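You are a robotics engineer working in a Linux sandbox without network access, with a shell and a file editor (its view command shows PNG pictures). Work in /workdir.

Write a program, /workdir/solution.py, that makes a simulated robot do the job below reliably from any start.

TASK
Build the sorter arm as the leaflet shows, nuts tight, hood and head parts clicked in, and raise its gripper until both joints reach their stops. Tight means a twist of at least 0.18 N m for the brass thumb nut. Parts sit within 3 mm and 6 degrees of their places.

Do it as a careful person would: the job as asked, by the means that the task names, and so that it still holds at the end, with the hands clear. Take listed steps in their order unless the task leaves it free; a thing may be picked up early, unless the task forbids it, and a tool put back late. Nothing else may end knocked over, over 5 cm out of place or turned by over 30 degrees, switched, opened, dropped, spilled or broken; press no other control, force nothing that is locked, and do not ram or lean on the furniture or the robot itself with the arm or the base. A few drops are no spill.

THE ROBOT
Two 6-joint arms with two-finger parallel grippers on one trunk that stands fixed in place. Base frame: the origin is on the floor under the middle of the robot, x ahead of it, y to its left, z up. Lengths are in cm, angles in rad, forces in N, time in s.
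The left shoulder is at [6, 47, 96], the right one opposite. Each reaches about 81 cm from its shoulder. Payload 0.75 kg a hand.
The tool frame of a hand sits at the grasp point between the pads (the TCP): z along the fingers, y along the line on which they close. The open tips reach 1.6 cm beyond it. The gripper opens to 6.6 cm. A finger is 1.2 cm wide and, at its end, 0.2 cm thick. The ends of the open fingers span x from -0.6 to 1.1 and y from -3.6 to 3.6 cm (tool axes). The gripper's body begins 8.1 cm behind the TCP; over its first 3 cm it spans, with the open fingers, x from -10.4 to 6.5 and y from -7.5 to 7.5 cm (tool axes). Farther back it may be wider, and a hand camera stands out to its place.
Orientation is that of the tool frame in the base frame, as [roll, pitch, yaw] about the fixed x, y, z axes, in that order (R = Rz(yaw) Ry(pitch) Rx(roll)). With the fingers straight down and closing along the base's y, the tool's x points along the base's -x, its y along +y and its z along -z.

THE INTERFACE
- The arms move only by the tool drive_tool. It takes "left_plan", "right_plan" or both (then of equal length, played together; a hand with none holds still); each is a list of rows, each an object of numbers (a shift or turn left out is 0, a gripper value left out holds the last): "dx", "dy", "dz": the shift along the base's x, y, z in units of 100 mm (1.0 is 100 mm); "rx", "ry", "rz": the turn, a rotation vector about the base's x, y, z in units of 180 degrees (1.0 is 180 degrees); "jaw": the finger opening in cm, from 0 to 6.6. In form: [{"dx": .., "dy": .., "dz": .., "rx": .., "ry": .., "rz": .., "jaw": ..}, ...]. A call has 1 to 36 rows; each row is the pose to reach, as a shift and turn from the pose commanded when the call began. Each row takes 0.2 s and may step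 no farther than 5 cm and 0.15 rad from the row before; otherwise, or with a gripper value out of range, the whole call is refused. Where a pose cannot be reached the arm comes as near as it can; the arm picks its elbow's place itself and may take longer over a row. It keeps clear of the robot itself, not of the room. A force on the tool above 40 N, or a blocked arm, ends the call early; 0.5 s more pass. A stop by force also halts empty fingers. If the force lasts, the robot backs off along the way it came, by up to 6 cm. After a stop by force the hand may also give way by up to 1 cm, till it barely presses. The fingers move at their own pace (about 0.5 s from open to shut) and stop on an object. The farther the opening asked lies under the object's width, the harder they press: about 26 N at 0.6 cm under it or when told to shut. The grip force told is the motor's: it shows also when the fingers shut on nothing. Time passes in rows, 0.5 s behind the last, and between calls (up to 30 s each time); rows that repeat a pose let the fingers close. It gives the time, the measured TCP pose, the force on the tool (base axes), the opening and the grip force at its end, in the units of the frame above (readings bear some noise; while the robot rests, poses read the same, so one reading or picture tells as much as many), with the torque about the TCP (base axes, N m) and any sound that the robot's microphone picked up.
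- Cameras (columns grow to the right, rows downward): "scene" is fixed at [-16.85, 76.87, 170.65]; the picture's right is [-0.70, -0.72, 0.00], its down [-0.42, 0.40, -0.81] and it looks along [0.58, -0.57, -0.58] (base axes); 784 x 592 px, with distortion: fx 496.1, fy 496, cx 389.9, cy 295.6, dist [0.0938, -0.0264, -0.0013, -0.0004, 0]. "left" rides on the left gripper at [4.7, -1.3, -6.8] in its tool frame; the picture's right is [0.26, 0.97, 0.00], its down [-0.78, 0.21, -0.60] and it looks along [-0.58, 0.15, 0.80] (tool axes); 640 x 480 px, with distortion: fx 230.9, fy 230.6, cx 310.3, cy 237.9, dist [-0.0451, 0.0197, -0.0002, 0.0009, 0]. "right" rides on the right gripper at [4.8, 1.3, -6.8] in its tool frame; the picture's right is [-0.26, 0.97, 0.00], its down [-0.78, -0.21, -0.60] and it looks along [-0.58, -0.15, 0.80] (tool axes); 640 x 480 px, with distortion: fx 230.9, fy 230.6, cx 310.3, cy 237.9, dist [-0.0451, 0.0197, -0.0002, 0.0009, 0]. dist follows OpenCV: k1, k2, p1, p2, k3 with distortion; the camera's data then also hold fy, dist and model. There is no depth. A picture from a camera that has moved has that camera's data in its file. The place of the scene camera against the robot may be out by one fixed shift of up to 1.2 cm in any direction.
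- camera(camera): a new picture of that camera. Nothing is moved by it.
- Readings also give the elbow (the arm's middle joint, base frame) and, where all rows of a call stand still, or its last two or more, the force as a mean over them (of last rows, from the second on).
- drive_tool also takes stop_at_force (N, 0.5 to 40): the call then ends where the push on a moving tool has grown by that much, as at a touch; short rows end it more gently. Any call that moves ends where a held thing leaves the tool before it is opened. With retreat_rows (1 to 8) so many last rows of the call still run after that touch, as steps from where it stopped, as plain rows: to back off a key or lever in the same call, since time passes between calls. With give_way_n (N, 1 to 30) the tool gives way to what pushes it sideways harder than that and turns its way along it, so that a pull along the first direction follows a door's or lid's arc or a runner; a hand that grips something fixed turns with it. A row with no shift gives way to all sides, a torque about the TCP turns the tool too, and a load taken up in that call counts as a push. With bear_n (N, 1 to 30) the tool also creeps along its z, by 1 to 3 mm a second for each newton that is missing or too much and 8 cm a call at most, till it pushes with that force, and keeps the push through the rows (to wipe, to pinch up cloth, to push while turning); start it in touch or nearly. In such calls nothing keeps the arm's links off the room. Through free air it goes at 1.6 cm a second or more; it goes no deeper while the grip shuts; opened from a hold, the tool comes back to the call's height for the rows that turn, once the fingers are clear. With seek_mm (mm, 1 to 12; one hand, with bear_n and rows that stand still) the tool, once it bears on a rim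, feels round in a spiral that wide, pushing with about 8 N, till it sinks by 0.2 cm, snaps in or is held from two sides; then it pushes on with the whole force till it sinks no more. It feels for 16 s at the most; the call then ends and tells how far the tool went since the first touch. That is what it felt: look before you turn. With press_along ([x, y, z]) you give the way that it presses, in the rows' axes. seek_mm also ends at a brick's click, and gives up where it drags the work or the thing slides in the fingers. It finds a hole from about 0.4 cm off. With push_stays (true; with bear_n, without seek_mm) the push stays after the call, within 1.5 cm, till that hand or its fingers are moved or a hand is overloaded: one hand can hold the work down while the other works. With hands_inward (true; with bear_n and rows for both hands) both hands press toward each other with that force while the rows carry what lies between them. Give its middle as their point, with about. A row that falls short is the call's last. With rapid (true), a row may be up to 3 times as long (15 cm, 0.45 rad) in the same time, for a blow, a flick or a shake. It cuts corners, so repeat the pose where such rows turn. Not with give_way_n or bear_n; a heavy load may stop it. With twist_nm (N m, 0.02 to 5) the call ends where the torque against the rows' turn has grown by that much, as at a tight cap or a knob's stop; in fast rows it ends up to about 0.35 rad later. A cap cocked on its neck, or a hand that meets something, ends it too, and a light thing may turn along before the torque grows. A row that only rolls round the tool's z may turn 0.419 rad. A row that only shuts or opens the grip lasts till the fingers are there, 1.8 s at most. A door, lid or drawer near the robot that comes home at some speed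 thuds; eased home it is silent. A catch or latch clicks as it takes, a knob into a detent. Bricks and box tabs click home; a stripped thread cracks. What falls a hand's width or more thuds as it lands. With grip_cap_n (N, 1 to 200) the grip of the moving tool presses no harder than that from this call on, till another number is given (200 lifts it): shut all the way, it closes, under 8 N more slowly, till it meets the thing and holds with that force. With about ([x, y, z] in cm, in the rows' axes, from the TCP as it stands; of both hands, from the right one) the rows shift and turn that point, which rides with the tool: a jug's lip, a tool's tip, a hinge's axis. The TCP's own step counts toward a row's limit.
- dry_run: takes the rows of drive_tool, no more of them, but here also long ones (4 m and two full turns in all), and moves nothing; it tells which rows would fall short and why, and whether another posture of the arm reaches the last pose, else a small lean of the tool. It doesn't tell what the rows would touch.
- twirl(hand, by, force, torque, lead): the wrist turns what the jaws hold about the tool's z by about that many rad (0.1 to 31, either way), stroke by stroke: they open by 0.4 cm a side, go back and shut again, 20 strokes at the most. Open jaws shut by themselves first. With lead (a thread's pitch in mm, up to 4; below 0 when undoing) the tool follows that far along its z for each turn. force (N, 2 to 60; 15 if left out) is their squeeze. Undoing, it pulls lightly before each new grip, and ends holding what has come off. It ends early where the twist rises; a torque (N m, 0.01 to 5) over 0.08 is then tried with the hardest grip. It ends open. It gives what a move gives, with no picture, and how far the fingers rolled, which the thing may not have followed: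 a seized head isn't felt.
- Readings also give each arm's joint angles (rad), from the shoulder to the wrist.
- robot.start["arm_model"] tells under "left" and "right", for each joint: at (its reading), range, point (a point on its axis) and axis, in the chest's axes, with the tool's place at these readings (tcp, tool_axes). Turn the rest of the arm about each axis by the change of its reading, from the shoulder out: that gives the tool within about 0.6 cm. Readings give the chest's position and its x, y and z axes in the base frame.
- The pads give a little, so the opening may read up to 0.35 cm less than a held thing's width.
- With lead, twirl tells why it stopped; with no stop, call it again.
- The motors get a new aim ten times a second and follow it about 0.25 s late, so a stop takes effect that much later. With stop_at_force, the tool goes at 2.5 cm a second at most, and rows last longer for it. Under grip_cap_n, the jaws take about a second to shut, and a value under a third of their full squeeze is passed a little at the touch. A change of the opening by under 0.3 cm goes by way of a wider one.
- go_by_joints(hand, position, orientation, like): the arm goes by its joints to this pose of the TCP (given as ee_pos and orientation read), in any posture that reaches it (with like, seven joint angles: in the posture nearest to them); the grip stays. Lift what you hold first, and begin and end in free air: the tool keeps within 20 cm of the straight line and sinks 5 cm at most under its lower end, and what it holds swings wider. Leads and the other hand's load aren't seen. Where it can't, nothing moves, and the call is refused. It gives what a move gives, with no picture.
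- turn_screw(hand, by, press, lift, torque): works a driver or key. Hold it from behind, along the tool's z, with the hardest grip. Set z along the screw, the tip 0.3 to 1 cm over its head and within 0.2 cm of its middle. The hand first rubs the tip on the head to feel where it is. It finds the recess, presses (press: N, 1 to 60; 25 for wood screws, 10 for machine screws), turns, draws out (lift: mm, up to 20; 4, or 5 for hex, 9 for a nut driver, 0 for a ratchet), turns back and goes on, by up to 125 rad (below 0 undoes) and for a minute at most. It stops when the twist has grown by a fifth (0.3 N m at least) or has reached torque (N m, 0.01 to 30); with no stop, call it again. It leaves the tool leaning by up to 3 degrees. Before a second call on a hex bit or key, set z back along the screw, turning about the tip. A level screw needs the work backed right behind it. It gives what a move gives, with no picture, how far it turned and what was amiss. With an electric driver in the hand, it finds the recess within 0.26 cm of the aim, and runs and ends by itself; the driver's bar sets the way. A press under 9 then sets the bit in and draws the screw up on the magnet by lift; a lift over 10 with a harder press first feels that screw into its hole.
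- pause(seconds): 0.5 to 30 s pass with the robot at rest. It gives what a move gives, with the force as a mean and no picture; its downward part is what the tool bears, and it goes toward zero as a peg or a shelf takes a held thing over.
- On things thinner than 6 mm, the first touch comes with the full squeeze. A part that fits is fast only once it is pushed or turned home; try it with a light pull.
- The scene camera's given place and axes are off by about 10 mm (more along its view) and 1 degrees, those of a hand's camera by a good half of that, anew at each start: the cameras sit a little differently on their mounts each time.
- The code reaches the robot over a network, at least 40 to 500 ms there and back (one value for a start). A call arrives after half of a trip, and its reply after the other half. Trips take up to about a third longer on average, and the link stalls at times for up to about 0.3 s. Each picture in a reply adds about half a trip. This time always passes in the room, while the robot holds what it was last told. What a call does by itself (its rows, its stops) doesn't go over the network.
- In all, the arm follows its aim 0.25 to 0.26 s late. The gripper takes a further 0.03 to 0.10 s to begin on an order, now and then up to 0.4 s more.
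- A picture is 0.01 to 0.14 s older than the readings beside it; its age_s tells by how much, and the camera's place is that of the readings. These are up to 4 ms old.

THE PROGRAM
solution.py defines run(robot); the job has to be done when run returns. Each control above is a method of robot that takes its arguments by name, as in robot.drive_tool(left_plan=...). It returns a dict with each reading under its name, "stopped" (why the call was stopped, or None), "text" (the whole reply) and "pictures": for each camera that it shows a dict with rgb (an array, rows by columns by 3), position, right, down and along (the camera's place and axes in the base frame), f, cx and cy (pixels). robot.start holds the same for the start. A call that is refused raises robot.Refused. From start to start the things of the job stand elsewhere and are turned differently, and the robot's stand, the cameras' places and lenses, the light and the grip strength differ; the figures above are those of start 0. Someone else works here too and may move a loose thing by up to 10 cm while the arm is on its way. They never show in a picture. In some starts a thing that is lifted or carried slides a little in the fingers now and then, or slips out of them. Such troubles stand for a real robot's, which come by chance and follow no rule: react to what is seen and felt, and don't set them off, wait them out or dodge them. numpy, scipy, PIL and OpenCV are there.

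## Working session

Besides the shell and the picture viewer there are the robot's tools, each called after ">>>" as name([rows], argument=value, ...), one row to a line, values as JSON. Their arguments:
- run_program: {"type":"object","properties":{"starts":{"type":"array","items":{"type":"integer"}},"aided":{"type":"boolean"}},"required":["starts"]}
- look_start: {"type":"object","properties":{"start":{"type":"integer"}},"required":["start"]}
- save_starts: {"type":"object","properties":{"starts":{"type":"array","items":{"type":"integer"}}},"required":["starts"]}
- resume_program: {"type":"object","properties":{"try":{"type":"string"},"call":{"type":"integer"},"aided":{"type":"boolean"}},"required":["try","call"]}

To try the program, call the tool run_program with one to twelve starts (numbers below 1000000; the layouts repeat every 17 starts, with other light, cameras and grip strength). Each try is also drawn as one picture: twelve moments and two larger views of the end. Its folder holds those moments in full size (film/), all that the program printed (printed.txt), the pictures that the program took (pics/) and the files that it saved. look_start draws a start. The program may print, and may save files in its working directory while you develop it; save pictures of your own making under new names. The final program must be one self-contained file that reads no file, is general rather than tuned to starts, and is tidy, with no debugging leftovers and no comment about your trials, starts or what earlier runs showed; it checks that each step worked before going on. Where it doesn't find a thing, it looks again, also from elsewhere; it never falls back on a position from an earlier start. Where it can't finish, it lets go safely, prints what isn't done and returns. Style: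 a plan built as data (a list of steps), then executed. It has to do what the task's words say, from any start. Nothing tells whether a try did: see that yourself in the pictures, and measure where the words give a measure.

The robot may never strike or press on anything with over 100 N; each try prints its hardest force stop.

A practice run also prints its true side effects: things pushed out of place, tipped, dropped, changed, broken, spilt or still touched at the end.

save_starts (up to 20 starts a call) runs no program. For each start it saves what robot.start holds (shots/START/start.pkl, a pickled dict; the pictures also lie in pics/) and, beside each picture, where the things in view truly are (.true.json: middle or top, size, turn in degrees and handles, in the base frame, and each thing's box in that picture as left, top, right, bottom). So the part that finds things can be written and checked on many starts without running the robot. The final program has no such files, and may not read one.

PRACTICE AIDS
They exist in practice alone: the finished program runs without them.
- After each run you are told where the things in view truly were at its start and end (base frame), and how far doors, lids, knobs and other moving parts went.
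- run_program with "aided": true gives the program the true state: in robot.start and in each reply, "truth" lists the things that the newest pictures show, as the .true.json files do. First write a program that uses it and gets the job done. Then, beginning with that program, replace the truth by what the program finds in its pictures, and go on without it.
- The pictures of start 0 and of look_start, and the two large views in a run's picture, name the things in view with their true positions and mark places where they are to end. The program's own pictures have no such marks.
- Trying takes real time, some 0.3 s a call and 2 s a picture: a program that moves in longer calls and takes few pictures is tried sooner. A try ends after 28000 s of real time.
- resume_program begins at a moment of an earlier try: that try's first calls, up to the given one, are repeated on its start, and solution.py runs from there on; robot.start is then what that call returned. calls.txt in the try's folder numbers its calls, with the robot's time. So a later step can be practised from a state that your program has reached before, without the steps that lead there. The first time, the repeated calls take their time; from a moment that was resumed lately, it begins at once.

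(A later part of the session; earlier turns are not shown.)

View /workdir/v/a.png

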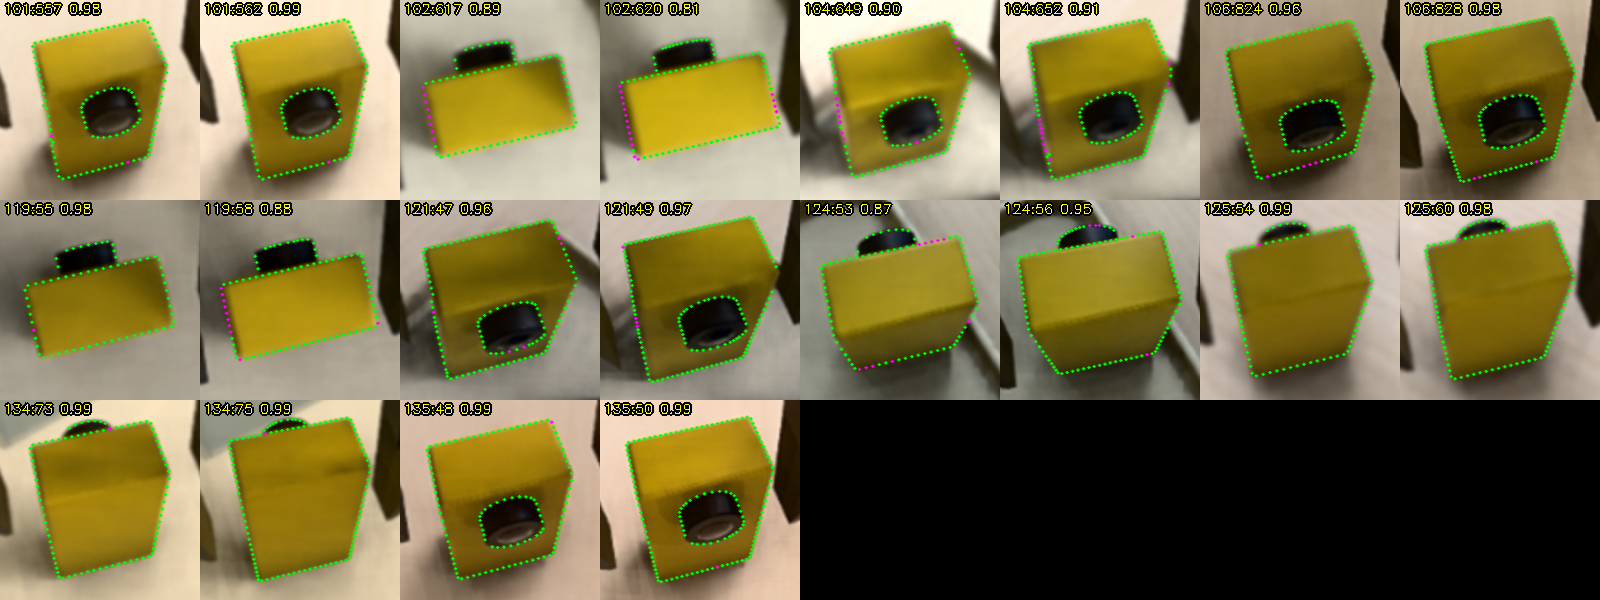

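```bash
cd /workdir; ls; wc -l src/*; cat mk.sh; cat src/a_kin.py src/b_solid.py
```

```text
__pycache__
dev
mk.sh
pics
runs
shots
solution.py
src
src_bak1
src_bak2
src_bak3
start0
v
   143 src/a_kin.py
   140 src/b_solid.py
   194 src/c_models.py
   221 src/d_vision.py
   242 src/e_arm.py
   371 src/f_world.py
   316 src/g_plan.py
   515 src/h_skills.py
    52 src/i_main.py
  2194 total
#!/bin/bash
# usage: [R=run:call] mk.sh <letters> <dev files...>
cd /workdir; L=$1; shift
cat $(for c in $(echo $L | fold -w1); do ls src/${c}_*.py; done) dev/log.py dev/aid.py $(for f in "$@"; do echo dev/$f.py; done) > solution.py
if [ -n "$R" ]; then echo "_RESUME_AT = ${R#*:}; _RESUME = '$(base64 -w0 runs/${R%:*}/ck/${R#*:}.pkl)'" >> solution.py; else echo "_RESUME = None" >> solution.py; fi
python -m py_compile solution.py && wc -l solution.py
import functools
import itertools
import math
from collections import Counter
from dataclasses import dataclass, replace

import cv2
import numpy as np
from scipy.spatial import cKDTree
from scipy.spatial.transform import Rotation

DEG = math.pi / 180
UP = np.array([0, 0, 1.0])
DOWN = np.diag([-1.0, 1.0, -1.0])


# ---------------------------------------------------------------- rigid motions

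def rot(vector):
    """Rotation matrix of a rotation vector."""
    return cv2.Rodrigues(np.asarray(vector, float).reshape(3, 1).copy())[0]


def rotvec(matrix):
    return Rotation.from_matrix(matrix[:3, :3]).as_rotvec()


def rot_x(a):
    c, s = math.cos(a), math.sin(a)
    return np.array([[1, 0, 0], [0, c, -s], [0, s, c]])


def rot_y(a):
    c, s = math.cos(a), math.sin(a)
    return np.array([[c, 0, s], [0, 1, 0], [-s, 0, c]])


def rot_z(a):
    c, s = math.cos(a), math.sin(a)
    return np.array([[c, -s, 0], [s, c, 0], [0, 0, 1]])


def pose(place=(0, 0, 0), axes=None):
    result = np.eye(4)
    result[:3, 3] = place
    if axes is not None:
        result[:3, :3] = axes
    return result


def inv(frame):
    return pose(-frame[:3, :3].T @ frame[:3, 3], frame[:3, :3].T)


def apply(frame, points):
    return np.asarray(points, float) @ frame[:3, :3].T + frame[:3, 3]


def shifted(frame, by):
    return pose(frame[:3, 3] + by, frame[:3, :3])


def raised(frame, height):
    return shifted(frame, height * UP)


def nudged(frame, step):
    """The frame shifted by step[:3] and turned about its own origin by step[3:] (outer axes)."""
    return pose(frame[:3, 3] + step[:3], rot(step[3:]) @ frame[:3, :3])


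def difference(frame, reference):
    """The step that nudges reference into frame."""
    return np.r_[frame[:3, 3] - reference[:3, 3], rotvec(frame[:3, :3] @ reference[:3, :3].T)]


def yaw_of(frame):
    return math.atan2(frame[1, 0], frame[0, 0])


def tilt_of(frame):
    return math.acos(max(-1.0, min(1.0, frame[2, 2])))


def norm(vector):
    return float(np.linalg.norm(vector))


def unit(vectors):
    vectors = np.asarray(vectors, float)
    return vectors / np.maximum(np.linalg.norm(vectors, axis=-1, keepdims=True), 1e-12)


# ---------------------------------------------------------------- arm kinematics

UPPER_ARM, ELBOW_SKEW, FOREARM, HAND = 30.594, 0.1974, 30.0, 20.0
JOINT_LOW = np.array([-3.05, -1.81, 0.04, -3.05, -1.83, -3.05])
JOINT_HIGH = np.array([3.05, 1.22, 2.68, 3.05, 2.19, 3.05])


class Chain:
    """Waist, shoulder, elbow and a three-joint wrist; the left arm mirrors the right one."""

    def __init__(self, shoulder, sign):
        self.shoulder = np.array(shoulder, float)
        self.sign = sign

    def links(self, q):
        """Tool pose, and a point on each joint's axis and that axis."""
        s = self.sign
        waist = rot_z(s * q[0])
        elbow = self.shoulder + UPPER_ARM * waist @ rot_y(q[1] + ELBOW_SKEW)[:, 2]
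        forearm = waist @ rot_y(q[1] + q[2]) @ rot_z(s * q[3])
        wrist = elbow + FOREARM * forearm[:, 2]
        hand = forearm @ rot_y(q[4]) @ rot_z(s * q[5])
        points = np.array([self.shoulder, self.shoulder, elbow, wrist, wrist, wrist])
        axes = np.array([s * waist[:, 2], waist[:, 1], waist[:, 1], s * forearm[:, 2], forearm[:, 1], s * hand[:, 2]])
        return pose(wrist + HAND * hand[:, 2], hand), points, axes

    def forward(self, q):
        return self.links(q)[0]

    def jacobian(self, q):
        tool, points, axes = self.links(q)
        return np.c_[np.cross(axes, tool[:3, 3] - points), axes].T

    def stretch(self, tool):
        """Distance from the shoulder to the wrist."""
        return norm(tool[:3, 3] - HAND * tool[:3, 2] - self.shoulder)

    def inverse(self, tool, near=None):
        """Joint angles with the elbow up and the wrist bent forward; out of reach the arm points at the place."""
        x, y, z = tool[:3, 3] - HAND * tool[:3, 2] - self.shoulder
        span = min(math.sqrt(x * x + y * y + z * z), UPPER_ARM + FOREARM - 1e-6)
        bend = math.acos(max(-1.0, (span ** 2 - UPPER_ARM ** 2 - FOREARM ** 2) / (2 * UPPER_ARM * FOREARM)))
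        lean = math.atan2(math.hypot(x, y), z) - math.atan2(FOREARM * math.sin(bend), UPPER_ARM + FOREARM * math.cos(bend))
        heading = math.atan2(y, x)
        m = (rot_z(heading) @ rot_y(lean + bend)).T @ tool[:3, :3]
        q = np.array([self.sign * heading, lean - ELBOW_SKEW, bend + ELBOW_SKEW, self.sign * math.atan2(m[1, 2], m[0, 2]),
                      math.acos(min(1.0, max(-1.0, m[2, 2]))), self.sign * math.atan2(m[2, 1], -m[2, 0])])
        if near is not None:
            q[[3, 5]] += 2 * math.pi * np.round((near - q)[[3, 5]] / (2 * math.pi))
        return q


# ---------------------------------------------------------------- solids made of convex pieces

NOTHING, PLAIN, METAL, WOOD, ORANGE, BRASS, BLACK, WHITE, BLUE, GREEN, YELLOW, RED, GLASS, FINGER, HOLE, KNURL = range(16)


def rectangle(x, y, z):
    return np.array([(x[0], y[0], z), (x[1], y[0], z), (x[1], y[1], z), (x[0], y[1], z)], float)


def box(material, x, y, z):
    """A piece is (material, one end's outline, the other end's outline, whether its sides are round).
    A single number for x or y is half the width about zero."""
    x, y = [(-a, a) if np.isscalar(a) else a for a in (x, y)]
    return material, rectangle(x, y, z[0]), rectangle(x, y, z[1]), False


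def bevelled(material, x, y, height, bevel):
    def level(inset, z):
        a, b, c = x - inset, y - inset, bevel - 0.5 * inset
        return np.array([(a, b - c, z), (a - c, b, z), (c - a, b, z), (-a, b - c, z),
                         (-a, c - b, z), (c - a, -b, z), (a - c, -b, z), (a, c - b, z)])
    levels = level(bevel, 0), level(0, bevel), level(0, height - bevel), level(bevel, height)
    return [(material, low, high, False) for low, high in zip(levels, levels[1:])]


def slab(material, outline, axis, span):
    """A convex outline in the two other axes, drawn out along one axis."""
    return material, *[np.insert(np.array(outline, float), axis, level, axis=1) for level in span], False


def rod(material, start, end, radius, sides=16):
    start, end = np.array(start, float), np.array(end, float)
    along = unit(end - start)
    first = unit(np.cross(along, (0, 1, 0) if abs(along[1]) < 0.9 else (1, 0, 0)))
    angles = np.arange(sides)[:, None] * 2 * math.pi / sides
    ring = (np.cos(angles) * first + np.sin(angles) * np.cross(along, first)) / math.cos(math.pi / sides) ** 0.67
    return material, start + radius * ring, end + radius * ring, True


def peg(material, x, y, z, radius, sides=16):
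    return rod(material, (x, y, z[0]), (x, y, z[1]), radius, sides)


def moved(frame, pieces):
    return [(material, apply(frame, a), apply(frame, b), smooth) for material, a, b, smooth in pieces]


class Solid:
    def __init__(self, pieces):
        self.pieces = pieces
        corners, normals, anchors, edges, starts = [], [], [], [], []
        for index, (_, a, b, smooth) in enumerate(pieces):
            n, v, f = len(a), len(corners), len(normals)
            middle = (a.mean(0) + b.mean(0)) / 2
            sides = np.cross(np.roll(b, -1, 0) - a, b - np.roll(a, -1, 0))
            caps = [np.cross(e - e.mean(0), np.roll(e, -1, 0) - e.mean(0)).sum(0) for e in (a, b)]
            points = np.r_[a, a[:1], b[:1]]
            outward = unit(np.r_[sides, caps])
            outward *= np.sign(((points - middle) * outward).sum(1))[:, None]
            starts.append(f)
            corners += [*a, *b]
            normals += list(outward)
            anchors += list(points)
            for i in range(n):
                j = (i + 1) % n
                edges += [(v + i, v + j, f + i, f + n, index, 0), (v + n + i, v + n + j, f + i, f + n + 1, index, 0),
                          (v + j, v + n + j, f + i, f + j, index, smooth)]
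        self.corners, self.normals, self.edges = np.array(corners), np.array(normals), np.array(edges, int)
        self.offsets = (self.normals * anchors).sum(1)
        self.starts = np.array(starts)
        self.counts = np.diff(np.r_[self.starts, len(normals)])
        self.materials = np.array([p[0] for p in pieces])
        clouds = [np.r_[p[1], p[2]] for p in pieces]
        self.middles = np.array([(c.min(0) + c.max(0)) / 2 for c in clouds])
        self.radii = np.array([np.linalg.norm(c - m, axis=1).max() for c, m in zip(clouds, self.middles)])
        self.low, self.high = self.corners.min(0), self.corners.max(0)

    def planes(self, index):
        span = slice(self.starts[index], self.starts[index] + self.counts[index])
        return self.normals[span], self.offsets[span]

    def cast(self, origin, rays):
        """Distance along each unit ray to the first piece that it meets, and that piece (-1: none)."""
        depth, piece = np.full(len(rays), np.inf), np.full(len(rays), -1)
        to = self.middles - origin
        along = rays @ to.T
        near = (to * to).sum(1) - along * np.abs(along) < self.radii ** 2
        for index in np.flatnonzero(near.any(0)):
            chosen = np.flatnonzero(near[:, index])
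            normals, offsets = self.planes(index)
            rate = normals @ rays[chosen].T
            reach = (offsets - normals @ origin)[:, None] / np.where(rate == 0, 1e-12, rate)
            enter = np.where(rate < 0, reach, 0).max(0)
            hit = (enter < np.where(rate >= 0, reach, np.inf).min(0)) & (enter < depth[chosen])
            depth[chosen[hit]], piece[chosen[hit]] = enter[hit], index
        return depth, piece

    def distance(self, points, within=3.0):
        """How far each point lies outside the solid (a lower bound, at most within)."""
        result = np.full(len(points), float(within))
        close = np.flatnonzero(((points > self.low - within) & (points < self.high + within)).all(1))
        if len(close):
            points = points[close]
            square = (points ** 2).sum(1)[:, None] - 2 * points @ self.middles.T + (self.middles ** 2).sum(1)
            near = square < (self.radii + within) ** 2
            for index in np.flatnonzero(near.any(0)):
                chosen = np.flatnonzero(near[:, index])
                normals, offsets = self.planes(index)
                gap = (normals @ points[chosen].T - offsets[:, None]).max(0)
                result[close[chosen]] = np.minimum(result[close[chosen]], gap)
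        return result

    def points(self):
        """Points along all edges and in the middle of each piece, for clearance checks."""
        spacing = 0.6
        a, b = self.corners[self.edges[:, 0]], self.corners[self.edges[:, 1]]
        counts = np.ceil(np.linalg.norm(b - a, axis=1) / spacing).astype(int) + 1
        points = np.concatenate([np.linspace(p, q, n) for p, q, n in zip(a, b, counts)])
        return np.r_[self.middles, points[np.unique(np.round(points / (0.6 * spacing)), axis=0, return_index=True)[1]]]


def gap_between(solid, frame, other, within):
    """The clearance (at most within) between a solid at that pose in the other's frame, and the other."""
    corners = apply(frame, solid.corners)
    if (corners.min(0) > other.high + within).any() or (corners.max(0) < other.low - within).any():
        return within
    return min(other.distance(apply(frame, solid.points), within).min(), solid.distance(apply(inv(frame), other.points), within).min())


def cast_all(things, rays):
    """things: (solid, pose in the camera's frame). Gives depth, material and the number of the thing."""
    depth, material, which = np.full(len(rays), np.inf), np.zeros(len(rays), int), np.full(len(rays), -1)
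    for number, (solid, frame) in enumerate(things):
        reach, piece = solid.cast(inv(frame)[:3, 3], rays @ frame[:3, :3])
        nearer = reach < depth
        depth[nearer], material[nearer], which[nearer] = reach[nearer], solid.materials[piece[nearer]], number
    return depth, material, which
```

```bash
cd /workdir; cat src/c_models.py src/d_vision.py
```

```text
# ---------------------------------------------------------------- the hand, the kit's base and its parts

def finger_pieces():
    def wedge(outline, thickness):
        inner = np.array([(x, 0.1 * (TIP - z), z) for x, z in outline])
        return FINGER, inner, inner + [(0, thickness(z), 0) for _, z in outline], False
    return [wedge([(0.03, TIP), (1.03, TIP), (2.16, -3.9), (-2.41, -5.1)], lambda z: 0.165 + 0.318 * (TIP - z)),
            wedge([(1.9, -3.55), (2.69, -4.26), (2.93, -4.7), (2.93, -5.1), (2.64, -5.55), (2.08, -5.75), (-1.8, -5.8),
                   (-2.26, -5.55), (-2.41, -5.1)], lambda z: 1.87),
            box(FINGER, (-1.71, 2.08), (0.76, 2.6), (-8.1, -5.8))]


@functools.lru_cache(maxsize=64)
def fingers(gap):
    one = moved(pose((0, gap / 2, 0)), finger_pieces())
    return Solid(one + moved(pose(axes=np.diag([1, -1, 1])), one))


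@functools.lru_cache(maxsize=64)
def padded_fingers(gap):
    return Solid(fingers(gap).pieces + [box(FINGER, 0.6, (s * gap / 2, s * (gap / 2 + 0.2)), (0, TIP)) for s in (1, -1)])


TIP, WIDE_OPEN = 1.6, 6.6
HAND_BODY = Solid([box(FINGER, (-1.9, 2.4), 7.6, (-11.2, -8.1)), box(FINGER, (4.2, 6.5), 2.2, (-9.6, -7.0)),
                   box(FINGER, (1.7, 6.0), 2.0, (-13.5, -9.6)), box(FINGER, (-7.0, 1.7), 1.8, (-15.0, -11.2)),
                   slab(FINGER, [(-8.4, -10.0), (-10.4, -10.4), (-12.7, -13.0), (-11.0, -15.5), (-6.3, -15.0), (-6.3, -11.4)], 1, (-2.4, 2.4)),
                   peg(FINGER, 0, 0, (-24, -15), 4.2, 8)])


def wall(axis, inner, outward, span, z, thickness=0.27):
    """A pocket's wall with its lead-in."""
    outer = inner + outward * thickness
    return slab(ORANGE, [(inner, z[0]), (outer, z[0]), (outer, z[1] - 0.08), (inner + outward * 0.255, z[1]), (inner, z[1] - 0.24)],
                axis, span)


def pocket(x, y, half_x, half_y, z):
    return [piece for s in (1, -1) for piece in (wall(1, x + s * half_x, s, (y - half_y - 0.27, y + half_y + 0.27), z),
                                                 wall(0, y + s * half_y, s, (x - half_x - 0.27, x + half_x + 0.27), z))]


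# The base's frame: origin under the middle of its board, FEET above the desk; x toward the head, z up.
DESK, FEET = 75.0, 0.6
BOARD_TOP, DECK_TOP, POST_TOP, HEAD_TOP = 1.5, 6.7, 9.25, 9.2
TURRET_X, ARM_Y, POST_X, POST_Y, PAD_X, FRONT_Y = -8.75, 1.0, 5.25, 5.82, 2.29, -6.0
SHOULDER_PIVOT, ELBOW_PIVOT = np.array([TURRET_X, ARM_Y, 10.2]), np.array([1.25, ARM_Y, 18.6])
JOINT_RANGES, HEAD_MIDDLE = np.array([30, 25]) * DEG, np.array([13.5, ARM_Y, 10.0])
TUBE_AXIS, TUBE_RADIUS = unit((0.62, 0, -0.785)), 0.95


def base_pieces():
    x, y = TURRET_X, ARM_Y
    pieces = [box(WOOD, 18.25, 9, (0, BOARD_TOP)), box(WOOD, (12, 13.9), (y - 1, y + 1), (BOARD_TOP, HEAD_TOP - 0.4)),
              box(METAL, (x - 4.4, x + 4.4), (y - 4.66, y + 4.66), (DECK_TOP - 0.4, DECK_TOP)),
              peg(PLAIN, x, y, (BOARD_TOP, DECK_TOP - 0.4), 4.0),
              box(ORANGE, (PAD_X - 3.31, PAD_X + 3.31), (FRONT_Y - 2.11, FRONT_Y + 2.11), (BOARD_TOP, 1.9)),
              *pocket(-15.35, 0, 1.09, 2.1, (BOARD_TOP, 3.4)), *pocket(11.76, FRONT_Y, 3.53, 1.77, (BOARD_TOP, 2.31))]
    for s in (1, -1):
        pieces += [box(METAL, (x - 6.02, x + 6.02), (y + s * 4.66, y + s * 7.82), (DECK_TOP - 0.4, DECK_TOP)),
                   wall(0, y + s * 7.49, s, (x - 2.57, x + 2.57), (DECK_TOP, 7.43), 0.32),
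                   slab(PLAIN, [(x - 2.7, DECK_TOP), (x + 2.7, DECK_TOP), (x + 2, 11.5), (x + 1, 12.6), (x, 12.85), (x - 1, 12.6),
                                (x - 2, 11.5)], 1, (y + s * 1.9, y + s * 2.25)),
                   peg(BRASS, PAD_X + s * 2.5, FRONT_Y + s * 1.2, (1.9, 2.4), 0.34, 10),
                   peg(BRASS, PAD_X + s * 2.5, FRONT_Y + s * 1.2, (2.4, 2.87), 0.17, 10)]
        for u, top in ((-1, 10.5), (1, 10.1)):
            pieces += [wall(1, x + u * 2.57, u, (y + s * near, y + s * far), (DECK_TOP, 7.92), 0.49)
                       for near, far in ((4.24, 7.52), (3.02, 3.71))]
            pieces += [peg(METAL, x + u * POST_X, y + s * POST_Y, (DECK_TOP, POST_TOP), 0.6),
                       peg(METAL, x + u * POST_X, y + s * POST_Y, (POST_TOP, top), 0.29, 10)]
    return pieces


def upper_arm_pieces():
    outline = [(TURRET_X - 1.6, 10), (TURRET_X + 1, 8.9), (2.5, 17.5), (2.9, 18.9), (1.9, 20.1), (0.3, 19.8), (TURRET_X - 1.1, 11.4)]
    return [slab(PLAIN, outline, 1, (ARM_Y + s * 1.4, ARM_Y + s * 1.85)) for s in (1, -1)]


def forearm_pieces():
    pieces = [rod(PLAIN, ELBOW_PIVOT - 1.3 * TUBE_AXIS, ELBOW_PIVOT + 11.2 * TUBE_AXIS, 1.15),
              box(METAL, (6.9, 18.05), (ARM_Y - 1.9, ARM_Y + 1.9), (HEAD_TOP - 0.4, HEAD_TOP))]
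    pieces += [box(PLAIN, (7.2, 8.9), (ARM_Y + s * 1.2, ARM_Y + s * 1.5), (HEAD_TOP, 11.1)) for s in (1, -1)]
    for x, half_x, half_y in ((10.6, 0.78, 1.53), (13.21, 0.73, 1.34), (16.23, 1.33, 1.63)):
        pieces += pocket(x, ARM_Y, half_x, half_y, (HEAD_TOP, 9.88))
    return pieces


def lifted(shares):
    """How the upper arm and the forearm have moved once their joints have gone these shares of the way to their stops."""
    upper, fore = (pose(pivot) @ pose(axes=rot_y(-angle)) @ pose(-pivot)
                   for pivot, angle in zip((SHOULDER_PIVOT, ELBOW_PIVOT), shares * JOINT_RANGES))
    return upper, upper @ fore


def base_solid(shares):
    upper, fore = lifted(shares)
    return Solid(base_pieces() + moved(upper, upper_arm_pieces()) + moved(fore, forearm_pieces()))


BASE = base_solid(0)


# A part's frame: origin under the middle of its body, z up, x and y as the base's when it is in place.
def banded_servo(x, y, band, levels, ears, label):
    return [box(material, x, y, z) for material, z in zip((BLACK, band, BLACK), zip(levels, levels[1:]))] + [
        box(BLACK, *ears), box(METAL, x + 0.01, *label)]


def claw_pieces():
    outlines = ([(1.3, 0.63), (1.3, 1.35), (3.6, 2.09), (3.6, 1.41)], [(5.75, 0.42), (5.75, 0.77), (3.6, 2.09), (3.6, 1.41)])
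    return [box(BLACK, 1.27, 1.54, (0, 2.1))] + [
        slab(METAL, np.array(outline) * (1, s), 2, (1.0, 1.7)) for outline in outlines for s in (1, -1)]


SHAPES = {
    'battery': bevelled(BLUE, 3.5, 1.68, 2.0, 0.14) + [box(WHITE, 2.63, 1.23, (1.9, 2.01))],
    'turret servo': banded_servo(0.99, 2.0, RED, (0, 0.9, 2.56, 3.65), (0.84, 2.7, (2.78, 3.03)), (1.44, (1.0, 2.3))) + [
        peg(WHITE, 0, 1.0, (4.1, 4.6), 1.15), peg(WHITE, 0, 1.0, (4.6, 6.0), 0.72)],
    'large servo': [box(BLACK, 2.49, 2.19, (0, 2.5)), box(BLACK, 3.3, (1.13, 1.41), (0.22, 2.28)),
                    box(WHITE, 1.8, (-0.91, 0.6), (2.4, 2.51)), rod(METAL, (1.27, 2.6, 1.25), (1.27, 2.98, 1.25), 1.0)],
    'strap': [box(ORANGE, 6.2, 0.89, (0, 0.6))] + [peg(HOLE, s * POST_X, 0, (0.5, 0.605), 0.37, 10) for s in (1, -1)],
    'thumb nut': [peg(BRASS, 0, 0, (1.3, 1.405), 1.26, 24), peg(KNURL, 0, 0, (0.3, 1.4), 1.27, 24), peg(HOLE, 0, 0, (1.3, 1.41), 0.35, 10)],
    'servo board': [box(GREEN, 3.0, 1.79, (0, 0.16)), box(METAL, 0.9, 0.79, (0.16, 1.6)),
                    box(BLUE, (-2.81, -1.91), (0.02, 1.61), (0.16, 1.03)), box(BLACK, (1.41, 2.78), (-1.6, -0.96), (0.16, 0.9))] + [
        peg(HOLE, s * 2.5, s * 1.19, (0.06, 0.165), 0.23, 8) for s in (1, -1)],
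    'hood': [box(GLASS, 3.6, 2.4, (0, 3.0))],
    'wrist servo': banded_servo(0.75, 1.48, BLUE, (0, 0.66, 1.97, 2.65), (0.61, 1.8, (2.02, 2.22)), (1.07, (0.75, 1.76))) + [
        peg(WHITE, 0, 0.74, (2.95, 3.2), 0.65)],
    'wrist camera': [box(YELLOW, 0.68, 1.28, (0, 4.38)), rod(HOLE, (0.68, 0, 3.4), (1.25, 0, 3.4), 0.56)],
    'claw': claw_pieces(),
}


@dataclass(frozen=True)
class Grip:
    """Where a part may be pinched: the closing line's yaw (degrees), the width there and spots for the fingertips."""
    yaws: tuple
    width: float
    spots: tuple
    lean: int = 45
    cost: float = 0.0
    play: float = 0.2


class Kind:
    """A kind of part. It looks and fits the same after 1 / folds of a turn; it is spotted by its colour."""

    def __init__(self, name, colour, folds, grips, number=1):
        self.name, self.colour, self.folds, self.grips, self.number = name, colour, folds, grips, number
        self.solid = Solid(SHAPES[name])
        self.core = self.solid.middles[self.solid.materials == colour][0]
        self.radius = float(np.linalg.norm(self.solid.corners - self.core, axis=1).max())


KINDS = {kind.name: kind for kind in (
    Kind('battery', BLUE, 2, [Grip((90,), 3.36, ((0, 0, 1.0),))]),
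    Kind('turret servo', BLACK, 1, [Grip((0, 45, 90, 135), 1.44, ((0, 1.0, 5.15),), play=0.85)]),
    Kind('large servo', BLACK, 1, [Grip((0,), 4.98, ((0, -0.3, 1.4), (0, -1.0, 1.4), (0, -1.6, 1.4)))], number=2),
    Kind('strap', ORANGE, 2, [Grip((90,), 1.78, ((0, 0, 0.08),), lean=30)], number=2),
    Kind('thumb nut', BRASS, 36, [Grip((0, 30, 60, 90, 120, 150), 2.54, ((0, 0, 0.3),), lean=15)], number=2),
    Kind('servo board', GREEN, 1, [Grip((0,), 1.8, ((0, 0, 0.5),)), Grip((90,), 1.58, ((0, 0, 0.5),))]),
    Kind('hood', GLASS, 2, [Grip((90,), 4.8, tuple((x, 0, 2.0) for x in (0, -2.0, 2.0, -2.7, 2.7)))]),
    Kind('wrist servo', BLACK, 1, [Grip((0,), 1.5, ((0, 0, 1.2),)), Grip((90,), 3.6, ((0, 0, 1.4),), cost=1.0)]),
    Kind('wrist camera', YELLOW, 1, [Grip((90,), 2.56, ((0, 0, 2.4),))]),
    Kind('claw', BLACK, 1, [Grip((90,), 3.08, ((0, 0, 0.9),))]))}


@dataclass(frozen=True)
class Seat:
    """A part's place on the base. It meets its guides at the height entry, and is safely between them below sunk."""
    kind: str
    place: tuple
    entry: float
    sunk: float
    yaw: float = 0.0
    threaded: bool = False
    clicks: bool = False

    @property
    def frame(self):
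        return pose(self.place, rot_z(self.yaw * DEG))


BATTERY_BAY = Seat('battery', (11.76, FRONT_Y, BOARD_TOP), 0.81, 0.4)
TURRET_POCKET = Seat('turret servo', (-15.35, 0, BOARD_TOP), 1.9, 0.7)
CRADLES = [Seat('large servo', (TURRET_X, ARM_Y + s * 5.25, DECK_TOP), 1.22, 0.4, 90 + s * 90) for s in (1, -1)]
STRAP_POSTS = [Seat('strap', (TURRET_X, ARM_Y + s * POST_Y, POST_TOP), 1.25, 0.45) for s in (1, -1)]
STUDS = [Seat('thumb nut', (TURRET_X - POST_X, ARM_Y + s * POST_Y, POST_TOP + 0.6), 0.65, 0.8, threaded=True) for s in (1, -1)]
BOARD_PINS = Seat('servo board', (PAD_X, FRONT_Y, 2.4), 0.47, 0.25)
HOOD_PAD = Seat('hood', (PAD_X, FRONT_Y, BOARD_TOP), 2.5, 0.3, clicks=True)
HEAD_POCKETS = [Seat(kind, (x, ARM_Y, HEAD_TOP), 0.68, 0.35, clicks=True)
                for kind, x in (('wrist servo', 10.6), ('wrist camera', 13.21), ('claw', 16.23))]


# ---------------------------------------------------------------- pictures and model fitting

def ramp(value, zero, one):
    return np.clip((value - zero) / (one - zero), 0, 1)


def darkness(light):
    return ramp(np.log(light + 0.03), 0.2, -2.0)


def golden(warm, sunny):
    return ramp(sunny, 0.20, 0.90) * ramp(warm, 0.58, 0.38) * ramp(warm, -0.45, -0.20)


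# How much a colour looks like a material, from warm = log(R/G), sunny = log(G/B) and light (the desk: 0, 0, 1).
LOOKS = {
    ORANGE: lambda warm, sunny, light: ramp(warm, 0.17, 0.68) * ramp(sunny, 0.15, 0.55),
    BRASS: lambda warm, sunny, light: golden(warm, sunny) * ramp(light, 0.1, 0.6),
    KNURL: lambda warm, sunny, light: golden(warm, sunny),
    YELLOW: lambda warm, sunny, light: golden(warm, sunny) * ramp(light, 0.1, 0.4),
    RED: lambda warm, sunny, light: ramp(warm, 0.35, 0.80) * ramp(sunny, 0.90, 0.50),
    BLUE: lambda warm, sunny, light: ramp(sunny, -0.25, -0.65) * ramp(warm, 0.0, -0.20),
    GREEN: lambda warm, sunny, light: ramp(warm, -0.20, -0.65) * ramp(sunny, -0.15, 0.15),
    BLACK: lambda warm, sunny, light: ramp(np.log(light + 0.03), -0.35, -2.0) * ramp(np.hypot(warm, sunny), 1.05, 0.7),
    HOLE: lambda warm, sunny, light: 1.3 * darkness(light),
    WHITE: lambda warm, sunny, light: ramp(light, 0.40, 0.75) * ramp(np.hypot(warm, sunny), 0.45, 0.25),
    GLASS: lambda warm, sunny, light: ramp(warm, -0.03, -0.10) * ramp(light, 0.2, 0.3) * ramp(np.hypot(warm, sunny), 0.75, 0.55),
}


class Picture:
    """Geometry works in the camera's frame and in ideal picture coordinates (x/z, y/z)."""

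    def __init__(self, data, tint=None):
        self.rgb = cv2.GaussianBlur(data['rgb'].astype(np.float32), (0, 0), 0.6)
        self.focal = float(data['f'])
        self.matrix = np.array([[data['f'], 0, data['cx']], [0, data.get('fy', data['f']), data['cy']], [0, 0, 1.0]])
        self.distortion = np.array(data.get('dist', np.zeros(5)), float)
        self.size = np.array(self.rgb.shape[1::-1])
        red, green, blue = np.moveaxis(np.log(self.rgb + 8), 2, 0)
        bright = self.rgb.max(2)
        warm, sunny, level = red - green, green - blue, np.percentile(bright[::4, ::4], 85)
        if tint is None:
            desk = (bright > 0.6 * level) & (bright < 245) & (np.hypot(warm, sunny) < 0.55)
            tint = (np.median(warm[desk]), np.median(sunny[desk])) if desk.any() else (0, 0)
        self.tint = tint
        burnt = self.rgb > 248
        if level > 248:
            gains = np.exp([tint[0] + tint[1], tint[1], 0])
            level = np.percentile((self.rgb[::4, ::4] * gains.max() / gains).max(2), 85)

        def untinted(ratio, cast, above, below):
            return np.where(np.where(ratio < cast, burnt[..., above], burnt[..., below]), np.float32(0), ratio - np.float32(cast))

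        self.colours = untinted(warm, tint[0], 0, 1), untinted(sunny, tint[1], 1, 2), bright / np.float32(level)
        self.maps = {}

    def looks(self, material):
        if material not in self.maps:
            self.maps[material] = LOOKS[material](*self.colours).astype(np.float32)
        return self.maps[material]

    def pixels(self, ideal):
        x, y = ideal[..., 0], ideal[..., 1]
        k1, k2, p1, p2, k3 = self.distortion
        r2 = np.minimum(x * x + y * y, 5.0)
        gain = 1 + r2 * (k1 + r2 * (k2 + r2 * k3))
        x, y = x * gain + 2 * p1 * x * y + p2 * (r2 + 2 * x * x), y * gain + p1 * (r2 + 2 * y * y) + 2 * p2 * x * y
        return np.stack([x * self.matrix[0, 0] + self.matrix[0, 2], y * self.matrix[1, 1] + self.matrix[1, 2]], -1)

    def rays(self, pixels):
        ideal = cv2.undistortPoints(np.asarray(pixels, float).reshape(-1, 1, 2), self.matrix, self.distortion)
        return rays_of(ideal.reshape(-1, 2))

    def shows(self, points, margin=4):
        at = self.pixels(ideal_of(points))
        return (points[:, 2] > 1) & ((at >= margin) & (at <= self.size - 1 - margin)).all(1)


def ideal_of(points):
    return points[:, :2] / np.maximum(points[:, 2:], 1e-3)


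def rays_of(ideal):
    return unit(np.c_[ideal, np.ones(len(ideal))])


def sample(image, pixels):
    pixels = pixels.astype(np.float32)
    return cv2.remap(image, pixels[..., 0], pixels[..., 1], cv2.INTER_LINEAR, borderMode=cv2.BORDER_REPLICATE)


class Outline:
    """Points on the visible edges of a posed solid, with the material on either side of each."""

    def __init__(self, picture, solid, frame, others=(), spacing=3.0):
        edges = solid.edges
        a, b = solid.corners[edges[:, 0]], solid.corners[edges[:, 1]]
        eye = inv(frame)[:3, 3]
        first, second = [((eye - a) * solid.normals[edges[:, k]]).sum(1) > 0 for k in (2, 3)]
        a, b = apply(frame, a), apply(frame, b)
        usable = np.where(edges[:, 5] > 0, first != second, first | second)
        counts = np.linalg.norm(ideal_of(a) - ideal_of(b), axis=1) * picture.focal / spacing
        counts = np.minimum(counts + (np.arange(len(counts)) * 0.618) % 1, 90).astype(int) * usable
        edge = np.repeat(np.arange(len(edges)), counts)
        share = (np.arange(len(edge)) - (np.cumsum(counts) - counts)[edge] + 0.5) / counts[edge]
        points = a[edge] + (b - a)[edge] * share[:, None]
        side = unit(np.cross(points, (b - a)[edge]))
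        outward = (solid.normals[edges[edge, 2]] + solid.normals[edges[edge, 3]]) @ frame[:3, :3].T
        side *= np.where((side * outward).sum(1) < 0, -1, 1)[:, None]
        keep = np.flatnonzero(picture.shows(points))
        ideal, normal = ideal_of(points[keep]), unit(side[keep, :2])
        step = normal * 1.3 / picture.focal
        depth, material, which = (v.reshape(3, -1) for v in cast_all(
            [(solid, frame), *others], rays_of(np.r_[ideal, ideal - step, ideal + step])))
        limit = np.linalg.norm(points[keep], axis=1) - 0.08
        covered = ((which[1:] > 0) & (depth[1:] < limit - 0.3)).any(0) | (material[1:] == FINGER).any(0) & (solid.materials[0] != FINGER)
        good = (depth[0] > limit) & ~covered & (material[1] != material[2]) & (material[1:] != PLAIN).all(0)
        good = np.flatnonzero(good)
        good = np.delete(good, cKDTree(ideal[good]).query_pairs(0.55 * spacing / picture.focal, output_type='ndarray')[:, 1])
        keep = keep[good]
        self.edge, self.share, self.normal = edge[keep], share[keep], normal[good]
        self.points = apply(inv(frame), points[keep])
        self.inner, self.outer = (np.where(m == FINGER, BLACK, m) for m in material[1:, good])
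        self.telling = np.isin(self.inner, list(LOOKS)).astype(int) + np.isin(self.outer, list(LOOKS))
        self.telling[(self.inner == WHITE) & (self.outer == NOTHING) | (self.inner + self.outer == BRASS + KNURL) & np.isin(self.inner, (BRASS, KNURL))] = 0

    def contrast(self, picture, pixels):
        """Inner material's look minus outer material's look at rows of pixels, a row for each point."""
        result = np.zeros(pixels.shape[:2], np.float32)
        for material in set(self.inner) | set(self.outer):
            if material in LOOKS:
                sign = (self.inner == material).astype(int) - (self.outer == material)
                rows = np.flatnonzero(sign * self.telling)
                if len(rows):
                    result[rows] += sign[rows, None] * sample(picture.looks(material), pixels[rows])
        return result / np.maximum(self.telling, 1)[:, None]

    def measure(self, picture, frame, reach):
        """Offset (px) along each normal of the edge in the picture, and how good a match that edge is."""
        ideal = ideal_of(apply(frame, self.points))
        steps = np.arange(-reach - 2, reach + 3)
        pixels = picture.pixels(ideal[:, None] + self.normal[:, None] * steps[:, None] / picture.focal)
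        colour = sample(picture.rgb, pixels)
        slope = np.linalg.norm(colour[:, 2:] - colour[:, :-2], axis=2)
        before, here, after = slope[:, :-2], slope[:, 1:-1], slope[:, 2:]
        contrast = self.contrast(picture, pixels)
        match = np.clip(1.5 * (contrast[:, :-4] - contrast[:, 4:]), 0, 1)
        match[self.telling == 0] = 0.3 if reach <= 3 else 0.15 if reach <= 6 else 0
        quality = match * ramp(here / (colour[:, 2:-2].max(2) + 60), 0.03, 0.11) * ((here >= before) & (here > after))
        best = (quality * np.exp(-0.7 * (steps[2:-2] / reach) ** 2)).argmax(1)
        rows = np.arange(len(best))
        before, here, after = before[rows, best], here[rows, best], after[rows, best]
        fraction = np.clip(0.5 * (after - before) / np.maximum(2 * here - before - after, 1e-3), -0.5, 0.5)
        return best - reach + fraction, quality[rows, best]

    def best_shift(self, picture, frame, reach, step=2):
        """The shift in the picture (px) at which the materials match best, and the mean match there."""
        axis = np.arange(-reach, reach + 1, step)
        shifts = np.stack(np.meshgrid(axis, axis), -1).reshape(-1, 2)
        ideal = ideal_of(apply(frame, self.points))
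        sides = [self.contrast(picture, picture.pixels(ideal + self.normal * k / picture.focal)[:, None] + shifts) for k in (-2, 2)]
        score = (sides[0] - sides[1]).sum(0) / max(np.count_nonzero(self.telling), 1)
        best = (score * (1 - 0.1 * (shifts ** 2).sum(1) / reach ** 2)).argmax()
        return shifts[best], float(score[best])


class Fit:
    """Fits a solid's pose in the camera's frame. The pose may leave the guess by a step (shift, turn) taken
    in the frame hinge, with the given standard deviations."""

    def __init__(self, picture, solid, guess, hinge, spread, others=(), search=0, reaches=(6, 4, 3, 2), spacing=3.0, start=np.zeros(6)):
        self.guess, self.hinge, self.step = guess, hinge, start
        self.prior = np.diag(1 / np.array(spread, float) ** 2)
        self.frame, self.information = self.placed(), self.prior
        self.count = self.found = self.score = self.merit = self.evidence = 0
        if search:
            outline = Outline(picture, solid, self.frame, others, 1.5 * spacing)
            if np.count_nonzero(outline.telling) < 8:
                return
            shift, _ = outline.best_shift(picture, self.frame, search, 2 if search <= 24 else 3)
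            self.solve(picture, outline, outline.normal @ shift, 0.2 * (outline.telling > 0), 20.0)
        for reach in reaches:
            self.outline = outline = Outline(picture, solid, self.frame, others, spacing)
            if len(outline.points) < 6:
                return
            offset, quality = outline.measure(picture, self.frame, reach)
            self.agree = (np.abs(self.solve(picture, outline, offset, quality, 0.3 * reach)) < 1.1) * ramp(quality, 0.05, 0.4)
        telling = outline.telling > 0
        self.count, self.found = np.count_nonzero(telling), float(self.agree[telling].sum())
        self.score = self.found / max(self.count, 1)
        self.merit = (self.found + self.agree[~telling].sum()) / max(self.count + 0.6 * np.count_nonzero(~telling), 1)
        self.evidence = self.agree.sum() - 0.4 * self.count - 0.25 * np.count_nonzero(~telling) - self.step @ self.prior @ self.step

    def placed(self):
        return self.hinge @ pose(self.step[:3], rot(self.step[3:])) @ inv(self.hinge) @ self.guess

    def solve(self, picture, outline, offset, weight, tolerance):
        target = (ideal_of(apply(self.frame, outline.points)) * outline.normal).sum(1) * picture.focal + offset
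        axes = self.hinge[:3, :3]
        for turn in range(5):
            points = apply(self.frame, outline.points)
            along = (ideal_of(points) * outline.normal).sum(1)
            error = target - along * picture.focal
            rate = np.c_[outline.normal, -along] * (picture.focal / points[:, 2:])
            arm = points - apply(self.hinge, self.step[:3])
            slopes = np.c_[rate @ axes, np.cross(arm, rate) @ axes]
            weighted = slopes.T * (0.6 * weight / (1 + (error / (tolerance * max(1, 3 - turn))) ** 2) ** 2)
            self.information = weighted @ slopes + self.prior
            change = np.linalg.solve(self.information, weighted @ error - self.prior @ self.step)
            self.step = np.r_[self.step[:3] + change[:3], rotvec(rot(change[3:]) @ rot(self.step[3:]))]
            self.frame = self.placed()
        return error - slopes @ change

    def doubt(self, point):
        """Standard deviation, along the hinge's axes, of a point given in the camera's frame."""
        arm = apply(inv(self.hinge), point) - self.step[:3]
        slopes = np.c_[np.eye(3), np.cross(np.eye(3), arm).T]
        return np.sqrt(np.diag(slopes @ np.linalg.inv(self.information) @ slopes.T))
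```

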